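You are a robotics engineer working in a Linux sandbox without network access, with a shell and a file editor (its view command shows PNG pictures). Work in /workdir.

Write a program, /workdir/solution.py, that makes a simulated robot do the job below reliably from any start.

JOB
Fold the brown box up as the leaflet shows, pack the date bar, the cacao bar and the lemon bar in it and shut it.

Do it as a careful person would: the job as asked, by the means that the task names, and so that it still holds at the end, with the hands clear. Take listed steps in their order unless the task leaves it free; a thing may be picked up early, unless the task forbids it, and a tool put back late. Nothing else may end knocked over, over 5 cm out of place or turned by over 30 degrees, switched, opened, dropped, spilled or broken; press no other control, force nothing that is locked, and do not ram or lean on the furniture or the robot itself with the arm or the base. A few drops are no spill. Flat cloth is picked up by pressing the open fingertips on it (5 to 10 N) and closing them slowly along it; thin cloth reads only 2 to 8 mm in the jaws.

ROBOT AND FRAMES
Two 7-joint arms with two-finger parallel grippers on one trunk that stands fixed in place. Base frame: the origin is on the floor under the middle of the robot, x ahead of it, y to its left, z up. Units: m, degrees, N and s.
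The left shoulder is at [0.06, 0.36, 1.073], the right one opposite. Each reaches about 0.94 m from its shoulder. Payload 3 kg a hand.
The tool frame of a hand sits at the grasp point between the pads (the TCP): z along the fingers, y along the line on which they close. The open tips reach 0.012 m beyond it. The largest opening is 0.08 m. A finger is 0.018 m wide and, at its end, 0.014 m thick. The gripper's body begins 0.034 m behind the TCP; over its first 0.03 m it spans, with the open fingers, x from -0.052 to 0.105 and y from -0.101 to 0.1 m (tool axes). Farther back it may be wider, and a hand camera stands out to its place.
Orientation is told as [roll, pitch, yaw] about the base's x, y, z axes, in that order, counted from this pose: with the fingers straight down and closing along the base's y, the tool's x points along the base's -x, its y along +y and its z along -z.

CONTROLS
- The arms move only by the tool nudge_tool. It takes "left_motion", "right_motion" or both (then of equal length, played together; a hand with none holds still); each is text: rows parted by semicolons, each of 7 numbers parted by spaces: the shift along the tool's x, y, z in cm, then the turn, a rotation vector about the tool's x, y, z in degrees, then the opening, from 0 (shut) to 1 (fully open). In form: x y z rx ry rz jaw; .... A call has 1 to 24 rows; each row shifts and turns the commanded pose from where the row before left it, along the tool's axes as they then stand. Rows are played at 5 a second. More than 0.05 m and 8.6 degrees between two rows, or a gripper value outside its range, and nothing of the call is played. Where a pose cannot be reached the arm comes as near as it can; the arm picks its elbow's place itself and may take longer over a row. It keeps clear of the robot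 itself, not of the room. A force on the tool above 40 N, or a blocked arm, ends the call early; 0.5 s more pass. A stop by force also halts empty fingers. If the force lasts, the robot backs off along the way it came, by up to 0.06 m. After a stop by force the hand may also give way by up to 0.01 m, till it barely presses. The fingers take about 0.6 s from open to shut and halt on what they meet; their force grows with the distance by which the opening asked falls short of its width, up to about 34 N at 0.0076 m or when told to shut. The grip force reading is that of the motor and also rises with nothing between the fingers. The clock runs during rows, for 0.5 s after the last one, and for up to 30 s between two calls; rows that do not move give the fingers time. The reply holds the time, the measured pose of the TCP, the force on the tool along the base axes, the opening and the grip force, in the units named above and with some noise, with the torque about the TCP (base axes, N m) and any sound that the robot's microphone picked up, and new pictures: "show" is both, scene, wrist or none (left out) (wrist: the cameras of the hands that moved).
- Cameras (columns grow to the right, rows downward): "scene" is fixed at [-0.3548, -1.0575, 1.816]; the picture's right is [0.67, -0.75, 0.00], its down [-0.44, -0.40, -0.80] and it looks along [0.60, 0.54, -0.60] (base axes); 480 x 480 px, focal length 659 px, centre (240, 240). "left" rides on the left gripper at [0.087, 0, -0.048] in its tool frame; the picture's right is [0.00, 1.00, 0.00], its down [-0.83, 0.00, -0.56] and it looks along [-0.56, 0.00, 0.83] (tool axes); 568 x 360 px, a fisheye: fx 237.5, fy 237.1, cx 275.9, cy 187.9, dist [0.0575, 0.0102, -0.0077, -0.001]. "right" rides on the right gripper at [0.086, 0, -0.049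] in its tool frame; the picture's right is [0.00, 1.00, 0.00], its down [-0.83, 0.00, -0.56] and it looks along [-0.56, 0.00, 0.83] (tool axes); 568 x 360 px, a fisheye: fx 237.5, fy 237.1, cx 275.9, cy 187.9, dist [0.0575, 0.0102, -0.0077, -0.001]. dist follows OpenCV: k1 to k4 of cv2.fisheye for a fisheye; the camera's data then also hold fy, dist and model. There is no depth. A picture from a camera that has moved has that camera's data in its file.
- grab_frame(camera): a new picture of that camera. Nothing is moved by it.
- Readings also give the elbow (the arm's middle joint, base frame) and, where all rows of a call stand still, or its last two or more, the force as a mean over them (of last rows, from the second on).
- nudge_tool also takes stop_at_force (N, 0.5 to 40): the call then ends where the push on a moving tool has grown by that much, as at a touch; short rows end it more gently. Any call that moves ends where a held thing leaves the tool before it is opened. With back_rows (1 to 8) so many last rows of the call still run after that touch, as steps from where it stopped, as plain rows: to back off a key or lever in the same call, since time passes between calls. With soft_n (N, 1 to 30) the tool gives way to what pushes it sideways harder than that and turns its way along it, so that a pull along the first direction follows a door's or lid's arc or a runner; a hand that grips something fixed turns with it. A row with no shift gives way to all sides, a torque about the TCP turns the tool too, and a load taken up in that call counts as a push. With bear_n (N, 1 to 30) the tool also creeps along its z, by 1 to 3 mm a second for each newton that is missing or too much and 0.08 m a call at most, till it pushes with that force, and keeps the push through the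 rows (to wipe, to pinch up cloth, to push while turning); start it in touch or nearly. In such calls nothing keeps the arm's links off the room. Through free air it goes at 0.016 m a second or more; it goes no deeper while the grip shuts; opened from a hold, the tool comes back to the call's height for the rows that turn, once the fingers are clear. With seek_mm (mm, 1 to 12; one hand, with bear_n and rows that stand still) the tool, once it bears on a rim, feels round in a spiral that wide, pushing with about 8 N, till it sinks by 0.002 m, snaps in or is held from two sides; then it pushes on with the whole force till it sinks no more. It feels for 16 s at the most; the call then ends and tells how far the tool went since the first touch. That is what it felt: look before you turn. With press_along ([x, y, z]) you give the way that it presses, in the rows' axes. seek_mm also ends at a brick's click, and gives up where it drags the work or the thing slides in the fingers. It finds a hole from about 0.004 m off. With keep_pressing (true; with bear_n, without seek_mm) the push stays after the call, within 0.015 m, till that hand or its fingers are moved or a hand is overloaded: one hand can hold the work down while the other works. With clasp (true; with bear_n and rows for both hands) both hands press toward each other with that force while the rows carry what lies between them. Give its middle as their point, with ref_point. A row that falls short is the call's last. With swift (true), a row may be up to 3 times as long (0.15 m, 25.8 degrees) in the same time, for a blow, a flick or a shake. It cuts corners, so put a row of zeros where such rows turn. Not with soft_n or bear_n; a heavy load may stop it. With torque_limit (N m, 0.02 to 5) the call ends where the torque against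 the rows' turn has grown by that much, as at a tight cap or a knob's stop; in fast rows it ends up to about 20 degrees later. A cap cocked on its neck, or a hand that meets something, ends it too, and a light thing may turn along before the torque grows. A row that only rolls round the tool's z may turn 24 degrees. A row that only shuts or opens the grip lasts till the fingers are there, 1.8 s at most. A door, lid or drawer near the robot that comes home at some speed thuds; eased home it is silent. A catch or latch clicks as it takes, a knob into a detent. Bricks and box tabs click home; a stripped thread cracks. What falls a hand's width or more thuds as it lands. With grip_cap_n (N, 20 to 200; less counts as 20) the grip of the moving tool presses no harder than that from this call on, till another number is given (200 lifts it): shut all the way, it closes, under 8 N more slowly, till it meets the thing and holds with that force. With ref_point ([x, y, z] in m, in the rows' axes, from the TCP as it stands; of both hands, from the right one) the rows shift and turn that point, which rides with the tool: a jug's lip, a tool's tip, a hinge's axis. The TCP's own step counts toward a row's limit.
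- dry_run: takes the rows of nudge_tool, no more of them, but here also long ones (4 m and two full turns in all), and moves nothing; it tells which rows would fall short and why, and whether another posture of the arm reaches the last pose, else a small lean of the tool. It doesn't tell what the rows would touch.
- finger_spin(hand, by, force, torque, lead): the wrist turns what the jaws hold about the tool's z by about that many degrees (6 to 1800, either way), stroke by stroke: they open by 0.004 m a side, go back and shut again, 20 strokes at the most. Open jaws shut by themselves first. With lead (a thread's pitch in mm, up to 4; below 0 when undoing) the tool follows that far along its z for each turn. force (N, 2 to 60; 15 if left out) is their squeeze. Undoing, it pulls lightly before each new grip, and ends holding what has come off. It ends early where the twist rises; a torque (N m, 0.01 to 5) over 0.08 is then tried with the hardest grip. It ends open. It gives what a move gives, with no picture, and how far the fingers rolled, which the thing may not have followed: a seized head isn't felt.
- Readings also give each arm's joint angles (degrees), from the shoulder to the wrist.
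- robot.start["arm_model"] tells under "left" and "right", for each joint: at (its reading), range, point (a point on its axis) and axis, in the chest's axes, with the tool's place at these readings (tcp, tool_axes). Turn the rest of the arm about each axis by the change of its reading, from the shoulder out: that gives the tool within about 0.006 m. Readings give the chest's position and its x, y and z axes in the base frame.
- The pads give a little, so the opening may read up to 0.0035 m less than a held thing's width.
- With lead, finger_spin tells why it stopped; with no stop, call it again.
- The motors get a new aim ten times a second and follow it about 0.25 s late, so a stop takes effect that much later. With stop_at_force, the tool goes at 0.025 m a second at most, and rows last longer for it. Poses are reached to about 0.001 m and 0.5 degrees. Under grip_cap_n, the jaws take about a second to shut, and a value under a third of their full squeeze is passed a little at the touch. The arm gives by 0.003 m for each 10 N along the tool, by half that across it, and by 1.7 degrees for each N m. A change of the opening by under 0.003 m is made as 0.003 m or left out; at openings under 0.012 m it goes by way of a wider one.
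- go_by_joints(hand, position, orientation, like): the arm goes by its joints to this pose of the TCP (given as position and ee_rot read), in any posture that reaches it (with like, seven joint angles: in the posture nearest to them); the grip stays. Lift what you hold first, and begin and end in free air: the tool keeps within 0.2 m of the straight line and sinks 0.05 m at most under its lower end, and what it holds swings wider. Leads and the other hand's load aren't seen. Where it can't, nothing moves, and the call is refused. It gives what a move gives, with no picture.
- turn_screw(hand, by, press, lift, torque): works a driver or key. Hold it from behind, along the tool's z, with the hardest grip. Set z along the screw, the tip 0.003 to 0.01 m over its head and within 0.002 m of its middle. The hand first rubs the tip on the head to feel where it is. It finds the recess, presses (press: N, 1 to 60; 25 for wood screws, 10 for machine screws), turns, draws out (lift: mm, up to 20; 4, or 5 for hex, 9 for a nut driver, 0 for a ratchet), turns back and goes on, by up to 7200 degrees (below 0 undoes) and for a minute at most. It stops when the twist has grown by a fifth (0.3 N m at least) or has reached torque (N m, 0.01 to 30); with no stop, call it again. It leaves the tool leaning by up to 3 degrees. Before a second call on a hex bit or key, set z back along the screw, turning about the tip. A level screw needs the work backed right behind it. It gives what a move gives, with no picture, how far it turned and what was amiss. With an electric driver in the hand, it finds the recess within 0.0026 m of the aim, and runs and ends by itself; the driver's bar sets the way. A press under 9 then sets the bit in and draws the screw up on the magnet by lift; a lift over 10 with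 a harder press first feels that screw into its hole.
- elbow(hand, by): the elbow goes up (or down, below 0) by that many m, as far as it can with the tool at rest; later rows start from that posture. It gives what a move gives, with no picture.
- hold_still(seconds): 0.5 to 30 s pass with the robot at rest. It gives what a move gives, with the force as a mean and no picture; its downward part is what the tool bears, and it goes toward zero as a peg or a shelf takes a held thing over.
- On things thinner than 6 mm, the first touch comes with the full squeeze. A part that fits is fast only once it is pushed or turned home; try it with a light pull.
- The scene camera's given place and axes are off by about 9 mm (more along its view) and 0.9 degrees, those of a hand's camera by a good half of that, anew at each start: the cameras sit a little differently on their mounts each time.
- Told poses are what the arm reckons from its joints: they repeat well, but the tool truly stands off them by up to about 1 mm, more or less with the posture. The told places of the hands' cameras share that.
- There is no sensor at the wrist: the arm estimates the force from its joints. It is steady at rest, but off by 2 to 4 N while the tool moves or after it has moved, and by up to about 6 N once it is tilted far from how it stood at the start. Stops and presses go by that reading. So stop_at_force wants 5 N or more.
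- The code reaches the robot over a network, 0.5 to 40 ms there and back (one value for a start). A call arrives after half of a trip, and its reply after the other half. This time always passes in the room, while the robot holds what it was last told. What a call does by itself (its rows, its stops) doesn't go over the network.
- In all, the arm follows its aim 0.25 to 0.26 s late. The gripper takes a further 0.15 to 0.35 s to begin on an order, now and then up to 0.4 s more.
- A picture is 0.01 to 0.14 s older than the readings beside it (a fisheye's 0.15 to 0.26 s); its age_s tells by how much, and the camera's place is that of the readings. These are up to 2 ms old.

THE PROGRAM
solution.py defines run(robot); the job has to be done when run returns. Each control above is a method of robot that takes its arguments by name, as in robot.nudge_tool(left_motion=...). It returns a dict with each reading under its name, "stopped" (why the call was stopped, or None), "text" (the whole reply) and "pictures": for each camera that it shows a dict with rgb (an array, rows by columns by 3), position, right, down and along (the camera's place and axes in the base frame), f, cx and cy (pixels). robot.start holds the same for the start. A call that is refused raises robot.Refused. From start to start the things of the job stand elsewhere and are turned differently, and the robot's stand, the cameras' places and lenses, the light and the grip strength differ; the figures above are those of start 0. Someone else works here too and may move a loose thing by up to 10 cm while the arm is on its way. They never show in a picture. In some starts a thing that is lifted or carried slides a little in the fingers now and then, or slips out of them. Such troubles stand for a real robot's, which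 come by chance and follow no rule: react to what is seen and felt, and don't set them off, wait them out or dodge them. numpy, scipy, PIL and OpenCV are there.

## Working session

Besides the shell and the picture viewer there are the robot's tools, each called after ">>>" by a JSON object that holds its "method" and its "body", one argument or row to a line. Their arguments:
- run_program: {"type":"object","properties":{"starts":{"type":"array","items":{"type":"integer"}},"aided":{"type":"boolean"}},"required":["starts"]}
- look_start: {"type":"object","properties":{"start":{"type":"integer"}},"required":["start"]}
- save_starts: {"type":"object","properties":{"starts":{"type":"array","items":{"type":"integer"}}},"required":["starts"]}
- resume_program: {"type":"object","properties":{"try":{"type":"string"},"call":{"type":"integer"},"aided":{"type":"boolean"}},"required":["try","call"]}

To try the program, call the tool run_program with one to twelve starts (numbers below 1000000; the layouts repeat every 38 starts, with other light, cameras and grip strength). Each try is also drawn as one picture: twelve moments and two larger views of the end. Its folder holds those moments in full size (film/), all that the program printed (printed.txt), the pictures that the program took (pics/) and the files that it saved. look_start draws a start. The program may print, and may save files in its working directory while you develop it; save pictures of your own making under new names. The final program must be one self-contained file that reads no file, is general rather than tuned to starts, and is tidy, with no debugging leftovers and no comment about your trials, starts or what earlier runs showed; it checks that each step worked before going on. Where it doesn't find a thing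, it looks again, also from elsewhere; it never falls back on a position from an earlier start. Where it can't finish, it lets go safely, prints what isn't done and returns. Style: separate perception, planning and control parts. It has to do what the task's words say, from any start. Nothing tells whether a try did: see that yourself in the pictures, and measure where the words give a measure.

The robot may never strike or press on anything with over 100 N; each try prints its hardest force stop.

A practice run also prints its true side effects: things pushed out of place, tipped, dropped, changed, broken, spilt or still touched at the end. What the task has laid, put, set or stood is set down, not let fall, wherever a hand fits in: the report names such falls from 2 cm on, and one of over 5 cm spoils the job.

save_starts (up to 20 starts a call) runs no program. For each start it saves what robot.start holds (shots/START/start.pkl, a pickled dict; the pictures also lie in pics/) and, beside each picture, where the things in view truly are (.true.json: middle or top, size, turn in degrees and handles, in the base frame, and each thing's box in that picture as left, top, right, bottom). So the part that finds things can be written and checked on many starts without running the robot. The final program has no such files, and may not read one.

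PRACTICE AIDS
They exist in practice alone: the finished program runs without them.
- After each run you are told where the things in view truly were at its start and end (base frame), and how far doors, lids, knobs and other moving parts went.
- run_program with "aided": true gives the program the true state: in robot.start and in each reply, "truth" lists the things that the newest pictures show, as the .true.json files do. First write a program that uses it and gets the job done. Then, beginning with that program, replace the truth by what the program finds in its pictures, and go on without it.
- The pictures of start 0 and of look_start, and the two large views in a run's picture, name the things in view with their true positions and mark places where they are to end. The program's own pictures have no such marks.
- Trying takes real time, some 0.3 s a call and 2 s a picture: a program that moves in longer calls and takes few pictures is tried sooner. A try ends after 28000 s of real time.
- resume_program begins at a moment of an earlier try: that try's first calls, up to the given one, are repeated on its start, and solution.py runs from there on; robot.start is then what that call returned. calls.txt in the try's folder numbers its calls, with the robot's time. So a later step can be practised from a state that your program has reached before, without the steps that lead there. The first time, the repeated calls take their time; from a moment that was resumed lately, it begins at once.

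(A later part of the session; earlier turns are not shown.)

>>> {"method": "run_program", "body": {
  "starts": [152,153,154,155,156,157,158,159,160,161,162,163]
}}

```text
start 152: the program ran to its end; ended at 755 s after 398 calls; force stops 0; side effects: none; picture: runs/053_start152/film.png
truly, at the start (base frame, m): brown box middle [0.694, -0.196, 0.741], turned 168.0 degrees; date bar middle [0.584, 0.208, 0.749], turned -11.0 degrees; brown box inside top [0.694, -0.198, 0.743], turned 168.0 degrees; cacao bar middle [0.698, 0.083, 0.749], turned 39.0 degrees; lemon bar middle [0.734, 0.194, 0.749], turned 77.0 degrees; brown box right side middle [0.593, -0.176, 0.741], turned to 0.0 degrees (shut 90.0, open 0.0); brown box right back ear middle [0.575, -0.266, 0.741], turned to 0.0 degrees (shut 90.0, open 0.0); brown box back wall middle [0.675, -0.288, 0.741], turned to -0.0 degrees (shut 90.0, open 0.0); pothos cutting middle [0.669, 0.285, 0.824], turned -20.0 degrees; brown box right front ear middle [0.612, -0.082, 0.741], turned to -0.0 degrees (shut 90.0, open 0.0); brown box right lid wing middle [0.566, -0.358, 0.741], turned to 0.0 degrees (shut 90.0, open 0.0); brown box front wall middle [0.713, -0.105, 0.741], turned to -0.0 degrees (shut 90.0, open 0.0); brown box lid middle [0.658, -0.374, 0.741], turned to 0.0 degrees (shut 90.0, open 0.0); brown box wall top middle [0.718, -0.081, 0.741], turned to -0.0 degrees (shut 90.0, open 0.0); glass tube middle [0.669, 0.375, 0.813], turned -90.0 degrees; pothos cutting middle [0.723, 0.285, 0.824], turned 20.0 degrees
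truly, at the end (base frame, m): brown box middle [0.606, -0.143, 0.741], turned 163.0 degrees; brown box inside top [0.605, -0.145, 0.743], turned 163.0 degrees; cacao bar middle [0.657, -0.159, 0.752], turned -16.0 degrees; lemon bar middle [0.609, -0.141, 0.752], turned -17.0 degrees; pothos cutting middle [0.669, 0.285, 0.824], turned -20.0 degrees; pothos cutting middle [0.723, 0.285, 0.824], turned 20.0 degrees; glass tube middle [0.669, 0.375, 0.813], turned -90.0 degrees; cutting holder middle [0.75, 0.285, 0.777], turned -90.0 degrees; pothos cutting middle [0.777, 0.285, 0.824], turned -5.0 degrees; glass tube middle [0.723, 0.375, 0.813], turned -90.0 degrees; brown box wall top middle [0.626, -0.078, 0.785], turned to 87.7 degrees (shut 90.0, open 0.0); brown box front wall middle [0.627, -0.075, 0.763], turned to 89.3 degrees (shut 90.0, open 0.0); brown box inner wall middle [0.625, -0.081, 0.764], turned to 91.3 degrees (shut 90.0, open 0.0); brown box right side middle [0.528, -0.119, 0.763], turned to 89.6 degrees (shut 90.0, open 0.0); brown box right lid wing middle [0.53, -0.125, 0.766], turned to 88.2 degrees (shut 90.0, open 0.0); glass tube middle [0.777, 0.375, 0.813], turned -90.0 degrees
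truly, parts that move: brown box right side turns from 90 (shut) to 0 (open) degrees: 0 at the start, 0 to 137 on the way, 89.6 at the end; brown box right back ear turns from 90 (shut) to 0 (open) degrees: 0 at the start, -4.3 to 172 on the way, 89.4 at the end; brown box back wall turns from 90 (shut) to 0 (open) degrees: -0 at the start, -1 to 90.6 on the way, 87.2 at the end; brown box right front ear turns from 90 (shut) to 0 (open) degrees: -0 at the start, -4.3 to 172 on the way, 89.5 at the end; brown box right lid wing turns from 90 (shut) to 0 (open) degrees: 0 at the start, 0 to 172 on the way, 88.2 at the end; brown box front wall turns from 90 (shut) to 0 (open) degrees: -0 at the start, -0 to 92.7 on the way, 89.3 at the end; brown box lid turns from 90 (shut) to 0 (open) degrees: 0 at the start, -1.5 to 94.8 on the way, 94.8 at the end; brown box wall top turns from 90 (shut) to 0 (open) degrees: -0 at the start, -0 to 98 on the way, 87.7 at the end

start 153: the program ran to its end; ended at 734 s after 392 calls; force stops 0; side effects: none; picture: runs/053_start153/film.png
truly, at the start (base frame, m): brown box middle [0.642, -0.163, 0.741], turned 176.0 degrees; date bar middle [0.613, 0.154, 0.749], turned 143.0 degrees; brown box inside top [0.642, -0.164, 0.743], turned 176.0 degrees; cacao bar middle [0.695, 0.129, 0.749], turned 174.0 degrees; lemon bar middle [0.808, 0.141, 0.749], turned -93.0 degrees; pothos cutting middle [0.669, 0.285, 0.824], turned -20.0 degrees; brown box right side middle [0.539, -0.156, 0.741], turned to 0.0 degrees (shut 90.0, open 0.0); brown box right back ear middle [0.533, -0.248, 0.741], turned to 0.0 degrees (shut 90.0, open 0.0); pothos cutting middle [0.723, 0.285, 0.824], turned 20.0 degrees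; brown box back wall middle [0.636, -0.256, 0.741], turned to -0.0 degrees (shut 90.0, open 0.0); brown box right front ear middle [0.546, -0.061, 0.741], turned to -0.0 degrees (shut 90.0, open 0.0); brown box front wall middle [0.648, -0.07, 0.741], turned to -0.0 degrees (shut 90.0, open 0.0); brown box right lid wing middle [0.537, -0.34, 0.741], turned to 0.0 degrees (shut 90.0, open 0.0); glass tube middle [0.669, 0.375, 0.813], turned -90.0 degrees; brown box wall top middle [0.65, -0.045, 0.741], turned to -0.0 degrees (shut 90.0, open 0.0); brown box lid middle [0.63, -0.343, 0.741], turned to 0.0 degrees (shut 90.0, open 0.0)
truly, at the end (base frame, m): brown box middle [0.606, -0.144, 0.741], turned 164.0 degrees; brown box inside top [0.606, -0.146, 0.743], turned 164.0 degrees; lemon bar middle [0.607, -0.143, 0.752], turned 164.0 degrees; pothos cutting middle [0.669, 0.285, 0.824], turned -20.0 degrees; pothos cutting middle [0.723, 0.285, 0.824], turned 20.0 degrees; glass tube middle [0.669, 0.375, 0.813], turned -90.0 degrees; cutting holder middle [0.75, 0.285, 0.777], turned -90.0 degrees; pothos cutting middle [0.777, 0.285, 0.824], turned -5.0 degrees; glass tube middle [0.723, 0.375, 0.813], turned -90.0 degrees; brown box wall top middle [0.625, -0.079, 0.785], turned to 88.8 degrees (shut 90.0, open 0.0); brown box front wall middle [0.626, -0.075, 0.763], turned to 89.3 degrees (shut 90.0, open 0.0); brown box inner wall middle [0.624, -0.082, 0.763], turned to 90.3 degrees (shut 90.0, open 0.0); brown box right side middle [0.528, -0.122, 0.763], turned to 89.8 degrees (shut 90.0, open 0.0); brown box right lid wing middle [0.53, -0.127, 0.766], turned to 87.7 degrees (shut 90.0, open 0.0); glass tube middle [0.777, 0.375, 0.813], turned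 -90.0 degrees; pothos cutting middle [0.831, 0.285, 0.824], turned 10.0 degrees
truly, parts that move: brown box right side turns from 90 (shut) to 0 (open) degrees: 0 at the start, 0 to 135.7 on the way, 89.8 at the end; brown box right back ear turns from 90 (shut) to 0 (open) degrees: 0 at the start, -2.1 to 172.1 on the way, 89.4 at the end; brown box back wall turns from 90 (shut) to 0 (open) degrees: -0 at the start, -1.4 to 90.7 on the way, 87.2 at the end; brown box right front ear turns from 90 (shut) to 0 (open) degrees: -0 at the start, -2.1 to 172 on the way, 89.5 at the end; brown box front wall turns from 90 (shut) to 0 (open) degrees: -0 at the start, -0 to 92 on the way, 89.3 at the end; brown box right lid wing turns from 90 (shut) to 0 (open) degrees: 0 at the start, 0 to 172 on the way, 87.7 at the end; brown box wall top turns from 90 (shut) to 0 (open) degrees: -0 at the start, -0 to 98 on the way, 88.8 at the end; brown box lid turns from 90 (shut) to 0 (open) degrees: 0 at the start, -1.5 to 94.9 on the way, 94.9 at the end

start 154: the program ran to its end; ended at 731 s after 392 calls; force stops 0; side effects: none; picture: runs/053_start154/film.png
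truly, at the start (base frame, m): brown box middle [0.679, -0.195, 0.741], turned -170.0 degrees; date bar middle [0.604, 0.109, 0.749], turned 53.0 degrees; brown box inside top [0.679, -0.196, 0.743], turned -170.0 degrees; cacao bar middle [0.699, 0.087, 0.749], turned 9.0 degrees; lemon bar middle [0.816, 0.107, 0.749], turned 55.0 degrees; pothos cutting middle [0.669, 0.285, 0.824], turned -20.0 degrees; pothos cutting middle [0.723, 0.285, 0.824], turned 20.0 degrees; brown box right back ear middle [0.594, -0.304, 0.741], turned to 0.0 degrees (shut 90.0, open 0.0); brown box right side middle [0.577, -0.212, 0.741], turned to 0.0 degrees (shut 90.0, open 0.0); brown box back wall middle [0.695, -0.287, 0.741], turned to -0.0 degrees (shut 90.0, open 0.0); pothos cutting middle [0.777, 0.285, 0.824], turned -5.0 degrees; brown box right lid wing middle [0.619, -0.392, 0.741], turned to 0.0 degrees (shut 90.0, open 0.0); glass tube middle [0.669, 0.375, 0.813], turned -90.0 degrees; brown box right front ear middle [0.561, -0.119, 0.741], turned to -0.0 degrees (shut 90.0, open 0.0); brown box lid middle [0.71, -0.373, 0.741], turned to 0.0 degrees (shut 90.0, open 0.0); glass tube middle [0.723, 0.375, 0.813], turned -90.0 degrees
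truly, at the end (base frame, m): brown box middle [0.605, -0.144, 0.741], turned 163.0 degrees; brown box inside top [0.605, -0.146, 0.743], turned 163.0 degrees; cacao bar middle [0.656, -0.162, 0.752], turned -19.0 degrees; lemon bar middle [0.604, -0.142, 0.752], turned -17.0 degrees; pothos cutting middle [0.669, 0.285, 0.824], turned -20.0 degrees; pothos cutting middle [0.723, 0.285, 0.824], turned 20.0 degrees; glass tube middle [0.669, 0.375, 0.813], turned -90.0 degrees; cutting holder middle [0.75, 0.285, 0.777], turned -90.0 degrees; pothos cutting middle [0.777, 0.285, 0.824], turned -5.0 degrees; glass tube middle [0.723, 0.375, 0.813], turned -90.0 degrees; brown box wall top middle [0.625, -0.078, 0.785], turned to 86.8 degrees (shut 90.0, open 0.0); brown box front wall middle [0.626, -0.075, 0.763], turned to 89.3 degrees (shut 90.0, open 0.0); brown box inner wall middle [0.624, -0.082, 0.764], turned to 92.3 degrees (shut 90.0, open 0.0); brown box right side middle [0.527, -0.12, 0.763], turned to 89.6 degrees (shut 90.0, open 0.0); glass tube middle [0.777, 0.375, 0.813], turned -90.0 degrees; pothos cutting middle [0.831, 0.285, 0.824], turned 10.0 degrees
truly, parts that move: brown box right back ear turns from 90 (shut) to 0 (open) degrees: 0 at the start, -0.3 to 172 on the way, 89.5 at the end; brown box right side turns from 90 (shut) to 0 (open) degrees: 0 at the start, 0 to 134 on the way, 89.6 at the end; brown box back wall turns from 90 (shut) to 0 (open) degrees: -0 at the start, -1.3 to 90.6 on the way, 88.6 at the end; brown box right lid wing turns from 90 (shut) to 0 (open) degrees: 0 at the start, 0 to 172 on the way, 88 at the end; brown box right front ear turns from 90 (shut) to 0 (open) degrees: -0 at the start, -0.2 to 172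 on the way, 89.5 at the end; brown box lid turns from 90 (shut) to 0 (open) degrees: 0 at the start, -2.4 to 93.9 on the way, 93.9 at the end; brown box front wall turns from 90 (shut) to 0 (open) degrees: -0 at the start, -0 to 92.6 on the way, 89.3 at the end; brown box left side turns from 90 (shut) to 0 (open) degrees: 0 at the start, 0 to 136.6 on the way, 89.5 at the end

start 155: the program ran to its end; ended at 763 s after 405 calls; force stops 0; side effects: none; picture: runs/053_start155/film.png
truly, at the start (base frame, m): brown box middle [0.736, -0.271, 0.741], turned 151.0 degrees; date bar middle [0.596, 0.132, 0.749], turned 150.0 degrees; brown box inside top [0.736, -0.273, 0.743], turned 151.0 degrees; cacao bar middle [0.81, 0.029, 0.749], turned 3.0 degrees; lemon bar middle [0.609, 0.006, 0.749], turned 179.0 degrees; brown box right back ear middle [0.601, -0.302, 0.741], turned to 0.0 degrees (shut 90.0, open 0.0); brown box right lid wing middle [0.565, -0.386, 0.741], turned to 0.0 degrees (shut 90.0, open 0.0); brown box right side middle [0.646, -0.221, 0.741], turned to 0.0 degrees (shut 90.0, open 0.0); brown box back wall middle [0.691, -0.353, 0.741], turned to -0.0 degrees (shut 90.0, open 0.0); pothos cutting middle [0.669, 0.235, 0.824], turned -20.0 degrees; brown box lid middle [0.648, -0.429, 0.741], turned to 0.0 degrees (shut 90.0, open 0.0); pothos cutting middle [0.723, 0.235, 0.824], turned 20.0 degrees; brown box lid flap middle [0.607, -0.502, 0.741], turned to 0.0 degrees (shut 90.0, open 0.0); brown box right front ear middle [0.693, -0.138, 0.741], turned to -0.0 degrees (shut 90.0, open 0.0); brown box left back ear middle [0.781, -0.402, 0.741], turned to 0.0 degrees (shut 90.0, open 0.0); brown box left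 lid wing middle [0.727, -0.477, 0.741], turned to 0.0 degrees (shut 90.0, open 0.0)
truly, at the end (base frame, m): brown box middle [0.605, -0.159, 0.741], turned 164.0 degrees; date bar middle [0.555, -0.147, 0.752], turned 166.0 degrees; brown box inside top [0.604, -0.161, 0.743], turned 164.0 degrees; cacao bar middle [0.657, -0.181, 0.752], turned -17.0 degrees; lemon bar middle [0.606, -0.16, 0.752], turned 164.0 degrees; pothos cutting middle [0.669, 0.235, 0.824], turned -20.0 degrees; pothos cutting middle [0.723, 0.235, 0.824], turned 20.0 degrees; glass tube middle [0.669, 0.325, 0.813], turned -90.0 degrees; glass tube middle [0.723, 0.325, 0.813], turned -90.0 degrees; cutting holder middle [0.75, 0.235, 0.777], turned -90.0 degrees; pothos cutting middle [0.777, 0.235, 0.824], turned -5.0 degrees; brown box wall top middle [0.624, -0.093, 0.785], turned to 88.7 degrees (shut 90.0, open 0.0); glass tube middle [0.777, 0.325, 0.813], turned -90.0 degrees; tube holder middle [0.75, 0.325, 0.755], turned -90.0 degrees; brown box front wall middle [0.624, -0.09, 0.763], turned to 89.3 degrees (shut 90.0, open 0.0); brown box inner wall middle [0.622, -0.097, 0.763], turned to 90.4 degrees (shut 90.0, open 0.0)
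truly, parts that move: brown box right back ear turns from 90 (shut) to 0 (open) degrees: 0 at the start, -3.5 to 172 on the way, 90.1 at the end; brown box right lid wing turns from 90 (shut) to 0 (open) degrees: 0 at the start, 0 to 172 on the way, 88.1 at the end; brown box right side turns from 90 (shut) to 0 (open) degrees: 0 at the start, 0 to 136.6 on the way, 89.5 at the end; brown box back wall turns from 90 (shut) to 0 (open) degrees: -0 at the start, -0.9 to 90.7 on the way, 87.9 at the end; brown box lid turns from 90 (shut) to 0 (open) degrees: 0 at the start, -1.1 to 94.5 on the way, 94.5 at the end; brown box lid flap turns from 90 (shut) to 0 (open) degrees: 0 at the start, 0 to 124.2 on the way, 85.2 at the end; brown box right front ear turns from 90 (shut) to 0 (open) degrees: -0 at the start, -3.5 to 172 on the way, 89.5 at the end; brown box left back ear turns from 90 (shut) to 0 (open) degrees: 0 at the start, -5 to 172 on the way, 90.1 at the end

start 156: the program ran to its end; ended at 766 s after 398 calls; force stops 0; side effects: none; picture: runs/053_start156/film.png
truly, at the start (base frame, m): brown box middle [0.693, -0.174, 0.741], turned 157.0 degrees; date bar middle [0.615, 0.105, 0.749], turned 111.0 degrees; brown box inside top [0.692, -0.176, 0.743], turned 157.0 degrees; cacao bar middle [0.739, 0.027, 0.749], turned -111.0 degrees; lemon bar middle [0.846, 0.04, 0.749], turned -31.0 degrees; pothos cutting middle [0.669, 0.185, 0.824], turned -20.0 degrees; pothos cutting middle [0.723, 0.185, 0.824], turned 20.0 degrees; brown box right lid wing middle [0.536, -0.308, 0.741], turned to 0.0 degrees (shut 90.0, open 0.0); brown box right back ear middle [0.562, -0.22, 0.741], turned to 0.0 degrees (shut 90.0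, open 0.0); brown box back wall middle [0.657, -0.26, 0.741], turned to -0.0 degrees (shut 90.0, open 0.0); brown box lid middle [0.623, -0.341, 0.741], turned to 0.0 degrees (shut 90.0, open 0.0); glass tube middle [0.669, 0.275, 0.813], turned -90.0 degrees; pothos cutting middle [0.777, 0.185, 0.824], turned -5.0 degrees; brown box right side middle [0.598, -0.134, 0.741], turned to 0.0 degrees (shut 90.0, open 0.0); glass tube middle [0.723, 0.275, 0.813], turned -90.0 degrees; brown box lid flap middle [0.59, -0.418, 0.741], turned to 0.0 degrees (shut 90.0, open 0.0)
truly, at the end (base frame, m): brown box middle [0.606, -0.145, 0.741], turned 163.0 degrees; date bar middle [0.557, -0.129, 0.752], turned 159.0 degrees; brown box inside top [0.605, -0.147, 0.743], turned 163.0 degrees; cacao bar middle [0.657, -0.162, 0.752], turned 163.0 degrees; lemon bar middle [0.608, -0.145, 0.752], turned -17.0 degrees; pothos cutting middle [0.669, 0.185, 0.824], turned -20.0 degrees; pothos cutting middle [0.723, 0.185, 0.824], turned 20.0 degrees; cutting holder middle [0.75, 0.185, 0.777], turned -90.0 degrees; pothos cutting middle [0.777, 0.185, 0.824], turned -5.0 degrees; glass tube middle [0.777, 0.275, 0.813], turned -90.0 degrees; brown box wall top middle [0.626, -0.08, 0.785], turned to 88.0 degrees (shut 90.0, open 0.0); brown box front wall middle [0.627, -0.077, 0.763], turned to 89.3 degrees (shut 90.0, open 0.0); brown box inner wall middle [0.625, -0.083, 0.764], turned to 91.0 degrees (shut 90.0, open 0.0); pothos cutting middle [0.831, 0.185, 0.824], turned 10.0 degrees; brown box right side middle [0.528, -0.121, 0.763], turned to 89.5 degrees (shut 90.0, open 0.0); brown box right lid wing middle [0.531, -0.127, 0.767], turned to 88.5 degrees (shut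 90.0, open 0.0)
truly, parts that move: brown box right lid wing turns from 90 (shut) to 0 (open) degrees: 0 at the start, 0 to 172 on the way, 88.5 at the end; brown box right back ear turns from 90 (shut) to 0 (open) degrees: 0 at the start, -5.2 to 172 on the way, 90 at the end; brown box back wall turns from 90 (shut) to 0 (open) degrees: -0 at the start, -1 to 90.6 on the way, 87.2 at the end; brown box lid turns from 90 (shut) to 0 (open) degrees: 0 at the start, -1.6 to 93.7 on the way, 93.7 at the end; brown box right side turns from 90 (shut) to 0 (open) degrees: 0 at the start, 0 to 137.4 on the way, 89.5 at the end; brown box lid flap turns from 90 (shut) to 0 (open) degrees: 0 at the start, 0 to 126 on the way, 85.8 at the end; brown box front wall turns from 90 (shut) to 0 (open) degrees: -0 at the start, -0 to 92.4 on the way, 89.3 at the end; brown box left side turns from 90 (shut) to 0 (open) degrees: 0 at the start, 0 to 136.7 on the way, 89.4 at the end

start 157: the program ran to its end; ended at 804 s after 434 calls; force stops 0; side effects: none; picture: runs/053_start157/film.png
truly, at the start (base frame, m): brown box middle [0.661, -0.07, 0.741], turned -159.0 degrees; date bar middle [0.581, 0.14, 0.749], turned 176.0 degrees; brown box inside top [0.662, -0.071, 0.743], turned -159.0 degrees; cacao bar middle [0.737, 0.201, 0.749], turned -140.0 degrees; lemon bar middle [0.613, 0.265, 0.749], turned -60.0 degrees; brown box right side middle [0.565, -0.107, 0.741], turned to 0.0 degrees (shut 90.0, open 0.0); pothos cutting middle [0.669, 0.385, 0.824], turned -20.0 degrees; brown box right back ear middle [0.599, -0.194, 0.741], turned to 0.0 degrees (shut 90.0, open 0.0); brown box right front ear middle [0.531, -0.018, 0.741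], turned to -0.0 degrees (shut 90.0, open 0.0); brown box back wall middle [0.695, -0.157, 0.741], turned to -0.0 degrees (shut 90.0, open 0.0); pothos cutting middle [0.723, 0.385, 0.824], turned 20.0 degrees; brown box right lid wing middle [0.641, -0.275, 0.741], turned to 0.0 degrees (shut 90.0, open 0.0); brown box front wall middle [0.628, 0.017, 0.741], turned to -0.0 degrees (shut 90.0, open 0.0); glass tube middle [0.669, 0.475, 0.813], turned -90.0 degrees; brown box wall top middle [0.619, 0.04, 0.741], turned to -0.0 degrees (shut 90.0, open 0.0); brown box lid middle [0.727, -0.239, 0.741], turned to 0.0 degrees (shut 90.0, open 0.0)
truly, at the end (base frame, m): brown box middle [0.606, -0.14, 0.741], turned 164.0 degrees; date bar middle [0.556, -0.125, 0.752], turned 163.0 degrees; brown box inside top [0.606, -0.142, 0.743], turned 164.0 degrees; cacao bar middle [0.661, -0.158, 0.752], turned 164.0 degrees; lemon bar middle [0.607, -0.14, 0.752], turned -16.0 degrees; pothos cutting middle [0.669, 0.385, 0.824], turned -20.0 degrees; brown box wall top middle [0.625, -0.074, 0.785], turned to 85.9 degrees (shut 90.0, open 0.0); pothos cutting middle [0.723, 0.385, 0.824], turned 20.0 degrees; brown box front wall middle [0.626, -0.071, 0.763], turned to 89.3 degrees (shut 90.0, open 0.0); brown box inner wall middle [0.624, -0.078, 0.764], turned to 93.2 degrees (shut 90.0, open 0.0); brown box right side middle [0.528, -0.117, 0.763], turned to 89.5 degrees (shut 90.0, open 0.0); cutting holder middle [0.75, 0.385, 0.777], turned -90.0 degrees; pothos cutting middle [0.777, 0.385, 0.824], turned -5.0 degrees; glass tube middle [0.669, 0.475, 0.813], turned -90.0 degrees; brown box lid middle [0.604, -0.145, 0.781], turned to 93.6 degrees (shut 90.0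, open 0.0); brown box back wall middle [0.586, -0.209, 0.763], turned to 89.2 degrees (shut 90.0, open 0.0)
truly, parts that move: brown box right side turns from 90 (shut) to 0 (open) degrees: 0 at the start, 0 to 130.6 on the way, 89.5 at the end; brown box right back ear turns from 90 (shut) to 0 (open) degrees: 0 at the start, 0 to 172 on the way, 89.6 at the end; brown box right front ear turns from 90 (shut) to 0 (open) degrees: -0 at the start, -0 to 172 on the way, 89.5 at the end; brown box back wall turns from 90 (shut) to 0 (open) degrees: -0 at the start, -1.5 to 90.6 on the way, 89.2 at the end; brown box right lid wing turns from 90 (shut) to 0 (open) degrees: 0 at the start, 0 to 172 on the way, 87.9 at the end; brown box front wall turns from 90 (shut) to 0 (open) degrees: -0 at the start, -0.1 to 92.6 on the way, 89.3 at the end; brown box wall top turns from 90 (shut) to 0 (open) degrees: -0 at the start, -0 to 98.1 on the way, 85.9 at the end; brown box lid turns from 90 (shut) to 0 (open) degrees: 0 at the start, -2.5 to 93.6 on the way, 93.6 at the end

start 158: the program ran to its end; ended at 749 s after 399 calls; force stops 0; side effects: none; picture: runs/053_start158/film.png
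truly, at the start (base frame, m): brown box middle [0.687, -0.125, 0.741], turned -172.0 degrees; date bar middle [0.588, 0.235, 0.749], turned 34.0 degrees; brown box inside top [0.687, -0.127, 0.743], turned -172.0 degrees; cacao bar middle [0.818, 0.144, 0.749], turned 149.0 degrees; lemon bar middle [0.701, 0.098, 0.749], turned 104.0 degrees; pothos cutting middle [0.669, 0.335, 0.824], turned -20.0 degrees; pothos cutting middle [0.723, 0.335, 0.824], turned 20.0 degrees; pothos cutting middle [0.777, 0.335, 0.824], turned -5.0 degrees; cutting holder middle [0.75, 0.335, 0.777], turned -90.0 degrees; glass tube middle [0.669, 0.425, 0.813], turned -90.0 degrees; pothos cutting middle [0.831, 0.335, 0.824], turned 10.0 degrees; brown box back wall middle [0.7, -0.217, 0.741], turned to -0.0 degrees (shut 90.0, open 0.0); glass tube middle [0.723, 0.425, 0.813], turned -90.0 degrees; brown box right back ear middle [0.598, -0.231, 0.741], turned to 0.0 degrees (shut 90.0, open 0.0); brown box lid middle [0.712, -0.304, 0.741], turned to 0.0 degrees (shut 90.0, open 0.0); brown box right side middle [0.585, -0.139, 0.741], turned to 0.0 degrees (shut 90.0, open 0.0)
truly, at the end (base frame, m): brown box middle [0.606, -0.143, 0.741], turned 163.0 degrees; brown box inside top [0.605, -0.145, 0.743], turned 163.0 degrees; cacao bar middle [0.653, -0.163, 0.752], turned 163.0 degrees; lemon bar middle [0.604, -0.143, 0.752], turned -17.0 degrees; pothos cutting middle [0.669, 0.335, 0.824], turned -20.0 degrees; pothos cutting middle [0.723, 0.335, 0.824], turned 20.0 degrees; glass tube middle [0.669, 0.425, 0.813], turned -90.0 degrees; brown box wall top middle [0.626, -0.078, 0.785], turned to 89.0 degrees (shut 90.0, open 0.0); brown box front wall middle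 [0.627, -0.074, 0.763], turned to 89.3 degrees (shut 90.0, open 0.0); cutting holder middle [0.75, 0.335, 0.777], turned -90.0 degrees; pothos cutting middle [0.777, 0.335, 0.824], turned -5.0 degrees; brown box inner wall middle [0.625, -0.081, 0.763], turned to 90.1 degrees (shut 90.0, open 0.0); brown box right side middle [0.528, -0.12, 0.763], turned to 89.5 degrees (shut 90.0, open 0.0); glass tube middle [0.723, 0.425, 0.813], turned -90.0 degrees; brown box lid middle [0.604, -0.15, 0.781], turned to 94.7 degrees (shut 90.0, open 0.0); brown box back wall middle [0.585, -0.213, 0.763], turned to 87.9 degrees (shut 90.0, open 0.0)
truly, parts that move: brown box back wall turns from 90 (shut) to 0 (open) degrees: -0 at the start, -1.2 to 90.6 on the way, 87.9 at the end; brown box right back ear turns from 90 (shut) to 0 (open) degrees: 0 at the start, -2.3 to 172 on the way, 89.4 at the end; brown box lid turns from 90 (shut) to 0 (open) degrees: 0 at the start, -2.1 to 94.7 on the way, 94.7 at the end; brown box right side turns from 90 (shut) to 0 (open) degrees: 0 at the start, 0 to 135.7 on the way, 89.5 at the end; brown box right lid wing turns from 90 (shut) to 0 (open) degrees: 0 at the start, 0 to 172 on the way, 88.3 at the end; brown box left back ear turns from 90 (shut) to 0 (open) degrees: 0 at the start, -3.5 to 172 on the way, 90 at the end; brown box inner wall turns from 90 (shut) to 0 (open) degrees: 0 at the start, 0 to 106.5 on the way, 90.1 at the end; brown box right front ear turns from 90 (shut) to 0 (open) degrees: -0 at the start, -2.3 to 172 on the way, 89.5 at the end

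start 159: the program ran to its end; ended at 811 s after 442 calls; force stops 0; side effects: none; picture: runs/053_start159/film.png
truly, at the start (base frame, m): brown box middle [0.678, -0.197, 0.741], turned -163.0 degrees; date bar middle [0.577, 0.057, 0.749], turned 29.0 degrees; brown box inside top [0.679, -0.198, 0.743], turned -163.0 degrees; cacao bar middle [0.733, 0.074, 0.749], turned -79.0 degrees; lemon bar middle [0.852, 0.159, 0.749], turned 53.0 degrees; pothos cutting middle [0.669, 0.285, 0.824], turned -20.0 degrees; pothos cutting middle [0.723, 0.285, 0.824], turned 20.0 degrees; glass tube middle [0.669, 0.375, 0.813], turned -90.0 degrees; brown box right side middle [0.58, -0.228, 0.741], turned to 0.0 degrees (shut 90.0, open 0.0); pothos cutting middle [0.777, 0.285, 0.824], turned -5.0 degrees; brown box right back ear middle [0.608, -0.316, 0.741], turned to 0.0 degrees (shut 90.0, open 0.0); cutting holder middle [0.75, 0.285, 0.777], turned -90.0 degrees; brown box right front ear middle [0.551, -0.137, 0.741], turned to -0.0 degrees (shut 90.0, open 0.0); glass tube middle [0.723, 0.375, 0.813], turned -90.0 degrees; pothos cutting middle [0.831, 0.285, 0.824], turned 10.0 degrees; brown box right lid wing middle [0.645, -0.4, 0.741], turned to 0.0 degrees (shut 90.0, open 0.0)
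truly, at the end (base frame, m): brown box middle [0.606, -0.143, 0.741], turned 164.0 degrees; date bar middle [0.556, -0.127, 0.752], turned -20.0 degrees; brown box inside top [0.605, -0.145, 0.743], turned 164.0 degrees; cacao bar middle [0.66, -0.159, 0.752], turned 164.0 degrees; lemon bar middle [0.608, -0.143, 0.752], turned -16.0 degrees; pothos cutting middle [0.669, 0.285, 0.824], turned -20.0 degrees; pothos cutting middle [0.723, 0.285, 0.824], turned 20.0 degrees; cutting holder middle [0.75, 0.285, 0.777], turned -90.0 degrees; pothos cutting middle [0.777, 0.285, 0.824], turned -5.0 degrees; glass tube middle [0.723, 0.375, 0.813], turned -90.0 degrees; brown box wall top middle [0.625, -0.077, 0.785], turned to 86.9 degrees (shut 90.0, open 0.0); brown box front wall middle [0.626, -0.074, 0.763], turned to 89.3 degrees (shut 90.0, open 0.0); brown box inner wall middle [0.624, -0.081, 0.764], turned to 92.1 degrees (shut 90.0, open 0.0); brown box lid flap middle [0.623, -0.085, 0.766], turned to 86.1 degrees (shut 90.0, open 0.0); brown box right side middle [0.527, -0.12, 0.763], turned to 89.8 degrees (shut 90.0, open 0.0); glass tube middle [0.777, 0.375, 0.813], turned -90.0 degrees
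truly, parts that move: brown box right side turns from 90 (shut) to 0 (open) degrees: 0 at the start, 0 to 134.5 on the way, 89.8 at the end; brown box right back ear turns from 90 (shut) to 0 (open) degrees: 0 at the start, -0.9 to 172 on the way, 90.8 at the end; brown box right front ear turns from 90 (shut) to 0 (open) degrees: -0 at the start, -0.9 to 172 on the way, 89.5 at the end; brown box right lid wing turns from 90 (shut) to 0 (open) degrees: 0 at the start, 0 to 172 on the way, 88.3 at the end; brown box inner wall turns from 90 (shut) to 0 (open) degrees: 0 at the start, 0 to 108.4 on the way, 92.1 at the end; brown box back wall turns from 90 (shut) to 0 (open) degrees: -0 at the start, -1.4 to 90.7 on the way, 87.3 at the end; brown box front wall turns from 90 (shut) to 0 (open) degrees: -0 at the start, -0.1 to 92.5 on the way, 89.3 at the end; brown box left side turns from 90 (shut) to 0 (open) degrees: 0 at the start, 0 to 136.9 on the way, 89.6 at the end

start 160: the program ran to its end; ended at 850 s after 483 calls; force stops 0; side effects: bar date broken; picture: runs/053_start160/film.png
truly, at the start (base frame, m): brown box middle [0.713, -0.129, 0.741], turned -162.0 degrees; date bar middle [0.659, 0.159, 0.749], turned -159.0 degrees; brown box inside top [0.714, -0.13, 0.743], turned -162.0 degrees; cacao bar middle [0.788, 0.049, 0.749], turned -103.0 degrees; lemon bar middle [0.912, 0.134, 0.749], turned 139.0 degrees; brown box right side middle [0.615, -0.161, 0.741], turned to 0.0 degrees (shut 90.0, open 0.0); brown box right back ear middle [0.645, -0.249, 0.741], turned to 0.0 degrees (shut 90.0, open 0.0); brown box right front ear middle [0.585, -0.071, 0.741], turned to -0.0 degrees (shut 90.0, open 0.0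); pothos cutting middle [0.669, 0.285, 0.824], turned -20.0 degrees; brown box back wall middle [0.743, -0.217, 0.741], turned to -0.0 degrees (shut 90.0, open 0.0); brown box front wall middle [0.684, -0.04, 0.741], turned to -0.0 degrees (shut 90.0, open 0.0); pothos cutting middle [0.723, 0.285, 0.824], turned 20.0 degrees; glass tube middle [0.669, 0.375, 0.813], turned -90.0 degrees; brown box right lid wing middle [0.683, -0.333, 0.741], turned to 0.0 degrees (shut 90.0, open 0.0); brown box wall top middle [0.676, -0.017, 0.741], turned to -0.0 degrees (shut 90.0, open 0.0); brown box inner wall middle [0.668, 0.007, 0.741], turned to 0.0 degrees (shut 90.0, open 0.0)
truly, at the end (base frame, m): brown box middle [0.604, -0.147, 0.741], turned 163.0 degrees; date bar middle [0.628, 0.144, 0.749], turned -160.0 degrees; brown box inside top [0.603, -0.148, 0.743], turned 163.0 degrees; cacao bar middle [0.788, 0.049, 0.749], turned -103.0 degrees; lemon bar middle [0.912, 0.134, 0.749], turned 139.0 degrees; brown box lid flap middle [0.538, -0.365, 0.84], turned to 61.8 degrees (shut 90.0, open 0.0); pothos cutting middle [0.669, 0.285, 0.824], turned -20.0 degrees; pothos cutting middle [0.723, 0.285, 0.824], turned 20.0 degrees; brown box left lid wing middle [0.63, -0.326, 0.808], turned to 88.7 degrees (shut 90.0, open 0.0); brown box lid middle [0.555, -0.308, 0.792], turned to -0.5 degrees (shut 90.0, open 0.0); glass tube middle [0.669, 0.375, 0.813], turned -90.0 degrees; brown box right lid wing middle [0.482, -0.281, 0.808], turned to 88.5 degrees (shut 90.0, open 0.0); pothos cutting middle [0.777, 0.285, 0.824], turned -5.0 degrees; brown box right front ear middle [0.572, -0.065, 0.763], turned to 89.5 degrees (shut 90.0, open 0.0); cutting holder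 middle [0.75, 0.285, 0.777], turned -90.0 degrees; glass tube middle [0.723, 0.375, 0.813], turned -90.0 degrees
truly, parts that move: brown box right side turns from 90 (shut) to 0 (open) degrees: 0 at the start, 0 to 134.3 on the way, 89.7 at the end; brown box right back ear turns from 90 (shut) to 0 (open) degrees: 0 at the start, -0.3 to 172 on the way, 92 at the end; brown box right front ear turns from 90 (shut) to 0 (open) degrees: -0 at the start, -0.3 to 172 on the way, 89.5 at the end; brown box back wall turns from 90 (shut) to 0 (open) degrees: -0 at the start, -1.1 to 83 on the way, 27.8 at the end; brown box front wall turns from 90 (shut) to 0 (open) degrees: -0 at the start, -0.1 to 92.5 on the way, 89.3 at the end; brown box right lid wing turns from 90 (shut) to 0 (open) degrees: 0 at the start, 0 to 172 on the way, 88.5 at the end; brown box wall top turns from 90 (shut) to 0 (open) degrees: -0 at the start, -0 to 97.7 on the way, 87.1 at the end; brown box inner wall turns from 90 (shut) to 0 (open) degrees: 0 at the start, 0 to 108.5 on the way, 91.9 at the end
Stopped: the date bar does not go in. Not done: packing the bars; shutting the lid.

start 161: the program ran to its end; ended at 763 s after 401 calls; force stops 0; side effects: none; picture: runs/053_start161/film.png
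truly, at the start (base frame, m): brown box middle [0.666, -0.173, 0.741], turned -178.0 degrees; date bar middle [0.617, 0.122, 0.749], turned 123.0 degrees; brown box inside top [0.666, -0.175, 0.743], turned -178.0 degrees; cacao bar middle [0.859, 0.13, 0.749], turned 46.0 degrees; lemon bar middle [0.734, 0.106, 0.749], turned 115.0 degrees; pothos cutting middle [0.669, 0.285, 0.824], turned -20.0 degrees; brown box right back ear middle [0.567, -0.269, 0.741], turned to 0.0 degrees (shut 90.0, open 0.0); brown box right side middle [0.563, -0.177, 0.741], turned to 0.0 degrees (shut 90.0, open 0.0); pothos cutting middle [0.723, 0.285, 0.824], turned 20.0 degrees; brown box right lid wing middle [0.579, -0.36, 0.741], turned to 0.0 degrees (shut 90.0, open 0.0); brown box right front ear middle [0.561, -0.081, 0.741], turned to -0.0 degrees (shut 90.0, open 0.0); glass tube middle [0.669, 0.375, 0.813], turned -90.0 degrees; brown box back wall middle [0.669, -0.266, 0.741], turned to -0.0 degrees (shut 90.0, open 0.0); pothos cutting middle [0.777, 0.285, 0.824], turned -5.0 degrees; brown box lid middle [0.672, -0.354, 0.741], turned to 0.0 degrees (shut 90.0, open 0.0); glass tube middle [0.723, 0.375, 0.813], turned -90.0 degrees
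truly, at the end (base frame, m): brown box middle [0.604, -0.143, 0.741], turned 163.0 degrees; date bar middle [0.556, -0.125, 0.752], turned 163.0 degrees; brown box inside top [0.604, -0.145, 0.743], turned 163.0 degrees; cacao bar middle [0.606, -0.145, 0.752], turned -16.0 degrees; lemon bar middle [0.657, -0.157, 0.752], turned 165.0 degrees; pothos cutting middle [0.669, 0.285, 0.824], turned -20.0 degrees; pothos cutting middle [0.723, 0.285, 0.824], turned 20.0 degrees; glass tube middle [0.669, 0.375, 0.813], turned -90.0 degrees; cutting holder middle [0.75, 0.285, 0.777], turned -90.0 degrees; pothos cutting middle [0.777, 0.285, 0.824], turned -5.0 degrees; glass tube middle [0.723, 0.375, 0.813], turned -90.0 degrees; brown box wall top middle [0.624, -0.077, 0.785], turned to 87.5 degrees (shut 90.0, open 0.0); brown box front wall middle [0.625, -0.074, 0.763], turned to 89.3 degrees (shut 90.0, open 0.0); brown box inner wall middle [0.623, -0.081, 0.764], turned to 91.6 degrees (shut 90.0, open 0.0); brown box lid flap middle [0.622, -0.085, 0.763], turned to 84.8 degrees (shut 90.0, open 0.0); brown box right side middle [0.526, -0.119, 0.763], turned to 89.7 degrees (shut 90.0, open 0.0)
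truly, parts that move: brown box right back ear turns from 90 (shut) to 0 (open) degrees: 0 at the start, -1.8 to 172 on the way, 89.5 at the end; brown box right side turns from 90 (shut) to 0 (open) degrees: 0 at the start, 0 to 135.1 on the way, 89.7 at the end; brown box right lid wing turns from 90 (shut) to 0 (open) degrees: 0 at the start, 0 to 172 on the way, 88.1 at the end; brown box right front ear turns from 90 (shut) to 0 (open) degrees: -0 at the start, -1.8 to 172 on the way, 89.5 at the end; brown box back wall turns from 90 (shut) to 0 (open) degrees: -0 at the start, -0.9 to 90.7 on the way, 87.2 at the end; brown box lid turns from 90 (shut) to 0 (open) degrees: 0 at the start, -1.4 to 94.8 on the way, 94.8 at the end; brown box inner wall turns from 90 (shut) to 0 (open) degrees: 0 at the start, 0 to 108.4 on the way, 91.6 at the end; brown box left side turns from 90 (shut) to 0 (open) degrees: 0 at the start, 0 to 137 on the way, 89.6 at the end

start 162: the program ran to its end; ended at 826 s after 443 calls; force stops 0; side effects: none; picture: runs/053_start162/film.png
truly, at the start (base frame, m): brown box middle [0.704, -0.184, 0.741], turned 179.0 degrees; date bar middle [0.647, 0.11, 0.749], turned 160.0 degrees; brown box inside top [0.704, -0.185, 0.743], turned 179.0 degrees; cacao bar middle [0.816, 0.047, 0.749], turned 40.0 degrees; lemon bar middle [0.747, 0.19, 0.749], turned -13.0 degrees; pothos cutting middle [0.669, 0.285, 0.824], turned -20.0 degrees; pothos cutting middle [0.723, 0.285, 0.824], turned 20.0 degrees; pothos cutting middle [0.777, 0.285, 0.824], turned -5.0 degrees; glass tube middle [0.669, 0.375, 0.813], turned -90.0 degrees; cutting holder middle [0.75, 0.285, 0.777], turned -90.0 degrees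; glass tube middle [0.723, 0.375, 0.813], turned -90.0 degrees; pothos cutting middle [0.831, 0.285, 0.824], turned 10.0 degrees; glass tube middle [0.777, 0.375, 0.813], turned -90.0 degrees; tube holder middle [0.75, 0.375, 0.755], turned -90.0 degrees; glass tube middle [0.831, 0.375, 0.813], turned -90.0 degrees; brown box right back ear middle [0.6, -0.274, 0.741], turned to 0.0 degrees (shut 90.0, open 0.0)
truly, at the end (base frame, m): brown box middle [0.605, -0.143, 0.741], turned 163.0 degrees; date bar middle [0.556, -0.126, 0.752], turned 161.0 degrees; brown box inside top [0.605, -0.145, 0.743], turned 163.0 degrees; cacao bar middle [0.655, -0.163, 0.752], turned -17.0 degrees; lemon bar middle [0.607, -0.144, 0.752], turned -17.0 degrees; pothos cutting middle [0.669, 0.285, 0.824], turned -20.0 degrees; pothos cutting middle [0.723, 0.285, 0.824], turned 20.0 degrees; cutting holder middle [0.75, 0.285, 0.777], turned -90.0 degrees; brown box wall top middle [0.625, -0.078, 0.785], turned to 88.3 degrees (shut 90.0, open 0.0); brown box front wall middle [0.626, -0.075, 0.763], turned to 89.3 degrees (shut 90.0, open 0.0); brown box inner wall middle [0.624, -0.082, 0.764], turned to 90.7 degrees (shut 90.0, open 0.0); brown box right side middle [0.527, -0.12, 0.763], turned to 89.5 degrees (shut 90.0, open 0.0); brown box right lid wing middle [0.53, -0.125, 0.765], turned to 88.6 degrees (shut 90.0, open 0.0); pothos cutting middle [0.831, 0.285, 0.824], turned 10.0 degrees; tube holder middle [0.75, 0.375, 0.755], turned -90.0 degrees; brown box lid middle [0.603, -0.15, 0.781], turned to 94.4 degrees (shut 90.0, open 0.0)
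truly, parts that move: brown box right back ear turns from 90 (shut) to 0 (open) degrees: 0 at the start, -1.1 to 172 on the way, 89.6 at the end; brown box right lid wing turns from 90 (shut) to 0 (open) degrees: 0 at the start, 0 to 172 on the way, 88.6 at the end; brown box back wall turns from 90 (shut) to 0 (open) degrees: -0 at the start, -1.2 to 90.7 on the way, 88.2 at the end; brown box lid turns from 90 (shut) to 0 (open) degrees: 0 at the start, -1.6 to 94.4 on the way, 94.4 at the end; brown box right side turns from 90 (shut) to 0 (open) degrees: 0 at the start, 0 to 134.8 on the way, 89.5 at the end; brown box front wall turns from 90 (shut) to 0 (open) degrees: -0 at the start, -0.1 to 92.6 on the way, 89.3 at the end; brown box right front ear turns from 90 (shut) to 0 (open) degrees: -0 at the start, -1.1 to 172 on the way, 89.5 at the end; brown box left side turns from 90 (shut) to 0 (open) degrees: 0 at the start, 0 to 137 on the way, 89.6 at the end

start 163: the program ran to its end; ended at 767 s after 408 calls; force stops 0; side effects: none; picture: runs/053_start163/film.png
truly, at the start (base frame, m): brown box middle [0.741, -0.163, 0.741], turned 19.0 degrees; date bar middle [0.849, 0.137, 0.749], turned -32.0 degrees; brown box inside top [0.74, -0.162, 0.743], turned 19.0 degrees; cacao bar middle [0.628, 0.21, 0.749], turned -114.0 degrees; lemon bar middle [0.851, 0.26, 0.749], turned -100.0 degrees; pothos cutting middle [0.669, 0.385, 0.824], turned -20.0 degrees; brown box left back ear middle [0.613, -0.11, 0.741], turned to 0.0 degrees (shut 90.0, open 0.0); brown box left lid wing middle [0.592, -0.021, 0.741], turned to 0.0 degrees (shut 90.0, open 0.0); brown box left side middle [0.643, -0.198, 0.741], turned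 to 0.0 degrees (shut 90.0, open 0.0); pothos cutting middle [0.723, 0.385, 0.824], turned 20.0 degrees; glass tube middle [0.669, 0.475, 0.813], turned -90.0 degrees; brown box back wall middle [0.71, -0.075, 0.741], turned to -0.0 degrees (shut 90.0, open 0.0); brown box left front ear middle [0.675, -0.287, 0.741], turned to -0.0 degrees (shut 90.0, open 0.0); brown box lid middle [0.68, 0.008, 0.741], turned to 0.0 degrees (shut 90.0, open 0.0); brown box lid flap middle [0.652, 0.086, 0.741], turned to 0.0 degrees (shut 90.0, open 0.0); glass tube middle [0.723, 0.475, 0.813], turned -90.0 degrees
truly, at the end (base frame, m): brown box middle [0.605, -0.142, 0.741], turned 163.0 degrees; brown box inside top [0.605, -0.144, 0.743], turned 163.0 degrees; lemon bar middle [0.606, -0.141, 0.752], turned 163.0 degrees; pothos cutting middle [0.669, 0.385, 0.824], turned -20.0 degrees; pothos cutting middle [0.723, 0.385, 0.824], turned 20.0 degrees; brown box wall top middle [0.625, -0.077, 0.785], turned to 86.7 degrees (shut 90.0, open 0.0); brown box inner wall middle [0.624, -0.08, 0.764], turned to 92.3 degrees (shut 90.0, open 0.0); brown box right side middle [0.527, -0.119, 0.763], turned to 89.7 degrees (shut 90.0, open 0.0); brown box right lid wing middle [0.53, -0.125, 0.765], turned to 88.2 degrees (shut 90.0, open 0.0); cutting holder middle [0.75, 0.385, 0.777], turned -90.0 degrees; pothos cutting middle [0.777, 0.385, 0.824], turned -5.0 degrees; brown box lid middle [0.603, -0.149, 0.781], turned to 94.9 degrees (shut 90.0, open 0.0); brown box back wall middle [0.584, -0.212, 0.763], turned to 87.8 degrees (shut 90.0, open 0.0); pothos cutting middle [0.831, 0.385, 0.824], turned 10.0 degrees; glass tube middle [0.777, 0.475, 0.813], turned -90.0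 degrees; tube holder middle [0.75, 0.475, 0.755], turned -90.0 degrees
truly, parts that move: brown box left back ear turns from 90 (shut) to 0 (open) degrees: 0 at the start, -1.8 to 172 on the way, 89.8 at the end; brown box left lid wing turns from 90 (shut) to 0 (open) degrees: 0 at the start, 0 to 172 on the way, 88.6 at the end; brown box left side turns from 90 (shut) to 0 (open) degrees: 0 at the start, 0 to 135.5 on the way, 89.6 at the end; brown box back wall turns from 90 (shut) to 0 (open) degrees: -0 at the start, -1.1 to 90.7 on the way, 87.8 at the end; brown box left front ear turns from 90 (shut) to 0 (open) degrees: -0 at the start, -1.8 to 172 on the way, 89.5 at the end; brown box lid turns from 90 (shut) to 0 (open) degrees: 0 at the start, -1.4 to 94.9 on the way, 94.9 at the end; brown box lid flap turns from 90 (shut) to 0 (open) degrees: 0 at the start, 0 to 121.3 on the way, 84.8 at the end; brown box right lid wing turns from 90 (shut) to 0 (open) degrees: 0 at the start, 0 to 172 on the way, 88.2 at the end
```

```bash
cd /workdir; ls runs/053_start160 runs/053_start160/pics | head -120; cat runs/053_start160/printed.txt; tail -n 175 runs/053_start160/calls.txt | cut -c1-200
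```

```text
runs/053_start160:
calls.txt
film
film.png
pics
printed.txt
solution.py

runs/053_start160/pics:
000_left.json
000_left.png
000_right.json
000_right.png
000_scene.json
000_scene.png
006_right.json
006_right.png
009_right.json
009_right.png
013_right.json
013_right.png
019_left.json
019_left.png
022_left.json
022_left.png
026_left.json
026_left.png
029_left.json
029_left.png
033_left.json
033_left.png
048_right.json
048_right.png
066_right.json
066_right.png
077_right.json
077_right.png
094_right.json
094_right.png
113_right.json
113_right.png
136_right.json
136_right.png
145_right.json
145_right.png
162_right.json
162_right.png
179_right.json
179_right.png
196_right.json
196_right.png
205_right.json
205_right.png
240_right.json
240_right.png
248_right.json
248_right.png
264_right.json
264_right.png
279_right.json
279_right.png
294_right.json
294_right.png
302_right.json
302_right.png
317_right.json
317_right.png
323_left.json
323_left.png
326_left.json
326_left.png
329_left.json
329_left.png
339_left.json
339_left.png
366_right.json
366_right.png
371_left.json
371_left.png
397_right.json
397_right.png
409_left.json
409_left.png
435_right.json
435_right.png
440_left.json
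440_left.png
466_right.json
466_right.png
471_left.json
471_left.png
497_right.json
497_right.png
502_left.json
502_left.png
528_right.json
528_right.png
Stopped: the date bar does not go in. Not done: packing the bars; shutting the lid.
309 592.0 s nudge_tool
310 593.6 s nudge_tool
311 594.3 s nudge_tool
312 595.5 s nudge_tool
313 598.0 s go_by_joints
314 600.5 s go_by_joints
315 601.4 s nudge_tool
316 602.4 s nudge_tool
317 604.7 s nudge_tool
318 605.6 s nudge_tool
319 605.7 s grab_frame
320 609.4 s nudge_tool
321 611.1 s nudge_tool
322 613.4 s nudge_tool
323 614.8 s nudge_tool
324 614.8 s grab_frame
325 616.0 s nudge_tool
326 617.5 s nudge_tool
327 619.0 s nudge_tool
328 620.5 s nudge_tool
329 622.1 s nudge_tool
330 623.4 s nudge_tool
331 625.0 s nudge_tool
332 626.5 s nudge_tool
333 628.0 s nudge_tool
334 629.4 s nudge_tool
335 630.8 s nudge_tool
336 633.0 s nudge_tool
337 634.5 s nudge_tool
338 635.8 s nudge_tool
339 638.2 s nudge_tool
340 639.7 s nudge_tool
341 640.4 s nudge_tool
342 641.6 s nudge_tool
343 643.8 s go_by_joints
344 645.0 s go_by_joints
345 646.0 s nudge_tool
346 647.0 s nudge_tool
347 650.0 s nudge_tool
348 651.8 s nudge_tool
349 651.8 s grab_frame
350 654.9 s nudge_tool
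351 655.8 s nudge_tool
352 660.5 s nudge_tool
353 662.2 s nudge_tool
354 664.2 s nudge_tool
355 665.3 s nudge_tool
356 666.2 s nudge_tool
357 667.0 s nudge_tool
358 670.5 s nudge_tool
359 671.8 s nudge_tool
360 671.9 s grab_frame
361 673.0 s nudge_tool
362 674.5 s nudge_tool
363 676.0 s nudge_tool
364 677.6 s nudge_tool
365 679.3 s nudge_tool
366 680.9 s nudge_tool
367 682.4 s nudge_tool
368 684.1 s nudge_tool
369 685.6 s nudge_tool
370 687.0 s nudge_tool
371 688.5 s nudge_tool
372 690.4 s nudge_tool
373 691.9 s nudge_tool
374 693.3 s nudge_tool
375 695.6 s nudge_tool
376 697.1 s nudge_tool
377 697.9 s nudge_tool
378 699.0 s nudge_tool
379 701.3 s go_by_joints
380 702.4 s go_by_joints
381 703.4 s nudge_tool
382 704.3 s nudge_tool
383 706.6 s nudge_tool
384 707.6 s nudge_tool
385 707.6 s grab_frame
386 710.6 s nudge_tool
387 711.6 s nudge_tool
388 713.9 s nudge_tool
389 715.3 s nudge_tool
390 715.3 s grab_frame
391 716.3 s nudge_tool
392 717.8 s nudge_tool
393 719.3 s nudge_tool
394 720.9 s nudge_tool
395 722.2 s nudge_tool
396 723.7 s nudge_tool
397 725.3 s nudge_tool
398 726.6 s nudge_tool
399 728.1 s nudge_tool
400 729.5 s nudge_tool
401 731.0 s nudge_tool
402 732.9 s nudge_tool
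403 734.4 s nudge_tool
404 735.8 s nudge_tool
405 738.1 s nudge_tool
406 739.6 s nudge_tool
407 740.4 s nudge_tool
408 741.5 s nudge_tool
409 743.8 s go_by_joints
410 744.9 s go_by_joints
411 745.8 s nudge_tool
412 746.7 s nudge_tool
413 749.2 s nudge_tool
414 750.1 s nudge_tool
415 750.2 s grab_frame
416 753.1 s nudge_tool
417 754.0 s nudge_tool
418 756.6 s nudge_tool
419 757.9 s nudge_tool
420 757.9 s grab_frame
421 758.9 s nudge_tool
422 760.5 s nudge_tool
423 762.0 s nudge_tool
424 763.5 s nudge_tool
425 765.1 s nudge_tool
426 766.6 s nudge_tool
427 768.1 s nudge_tool
428 769.7 s nudge_tool
429 771.0 s nudge_tool
430 772.3 s nudge_tool
431 773.8 s nudge_tool
432 776.0 s nudge_tool
433 777.5 s nudge_tool
434 778.8 s nudge_tool
435 781.2 s nudge_tool
436 782.7 s nudge_tool
437 783.4 s nudge_tool
438 784.6 s nudge_tool
439 786.9 s go_by_joints
440 788.0 s go_by_joints
441 788.9 s nudge_tool
442 789.9 s nudge_tool
443 792.2 s nudge_tool
444 793.1 s nudge_tool
445 793.1 s grab_frame
446 796.9 s nudge_tool
447 798.6 s nudge_tool
448 801.1 s nudge_tool
449 802.5 s nudge_tool
450 802.5 s grab_frame
451 803.7 s nudge_tool
452 805.2 s nudge_tool
453 806.8 s nudge_tool
454 808.3 s nudge_tool
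455 809.8 s nudge_tool
456 811.4 s nudge_tool
457 812.9 s nudge_tool
458 814.4 s nudge_tool
459 816.0 s nudge_tool
460 817.3 s nudge_tool
461 818.8 s nudge_tool
462 821.1 s nudge_tool
463 822.6 s nudge_tool
464 824.0 s nudge_tool
465 826.3 s nudge_tool
466 827.9 s nudge_tool
467 828.6 s nudge_tool
468 829.7 s nudge_tool
469 832.0 s go_by_joints
470 833.1 s go_by_joints
471 834.1 s nudge_tool
472 835.0 s nudge_tool
473 838.1 s nudge_tool
474 839.8 s nudge_tool
475 839.8 s grab_frame
476 842.0 s nudge_tool
477 842.8 s nudge_tool
478 843.9 s nudge_tool
479 845.4 s nudge_tool
480 846.2 s nudge_tool
481 847.1 s nudge_tool
482 847.9 s go_by_joints
483 849.9 s go_by_joints
```

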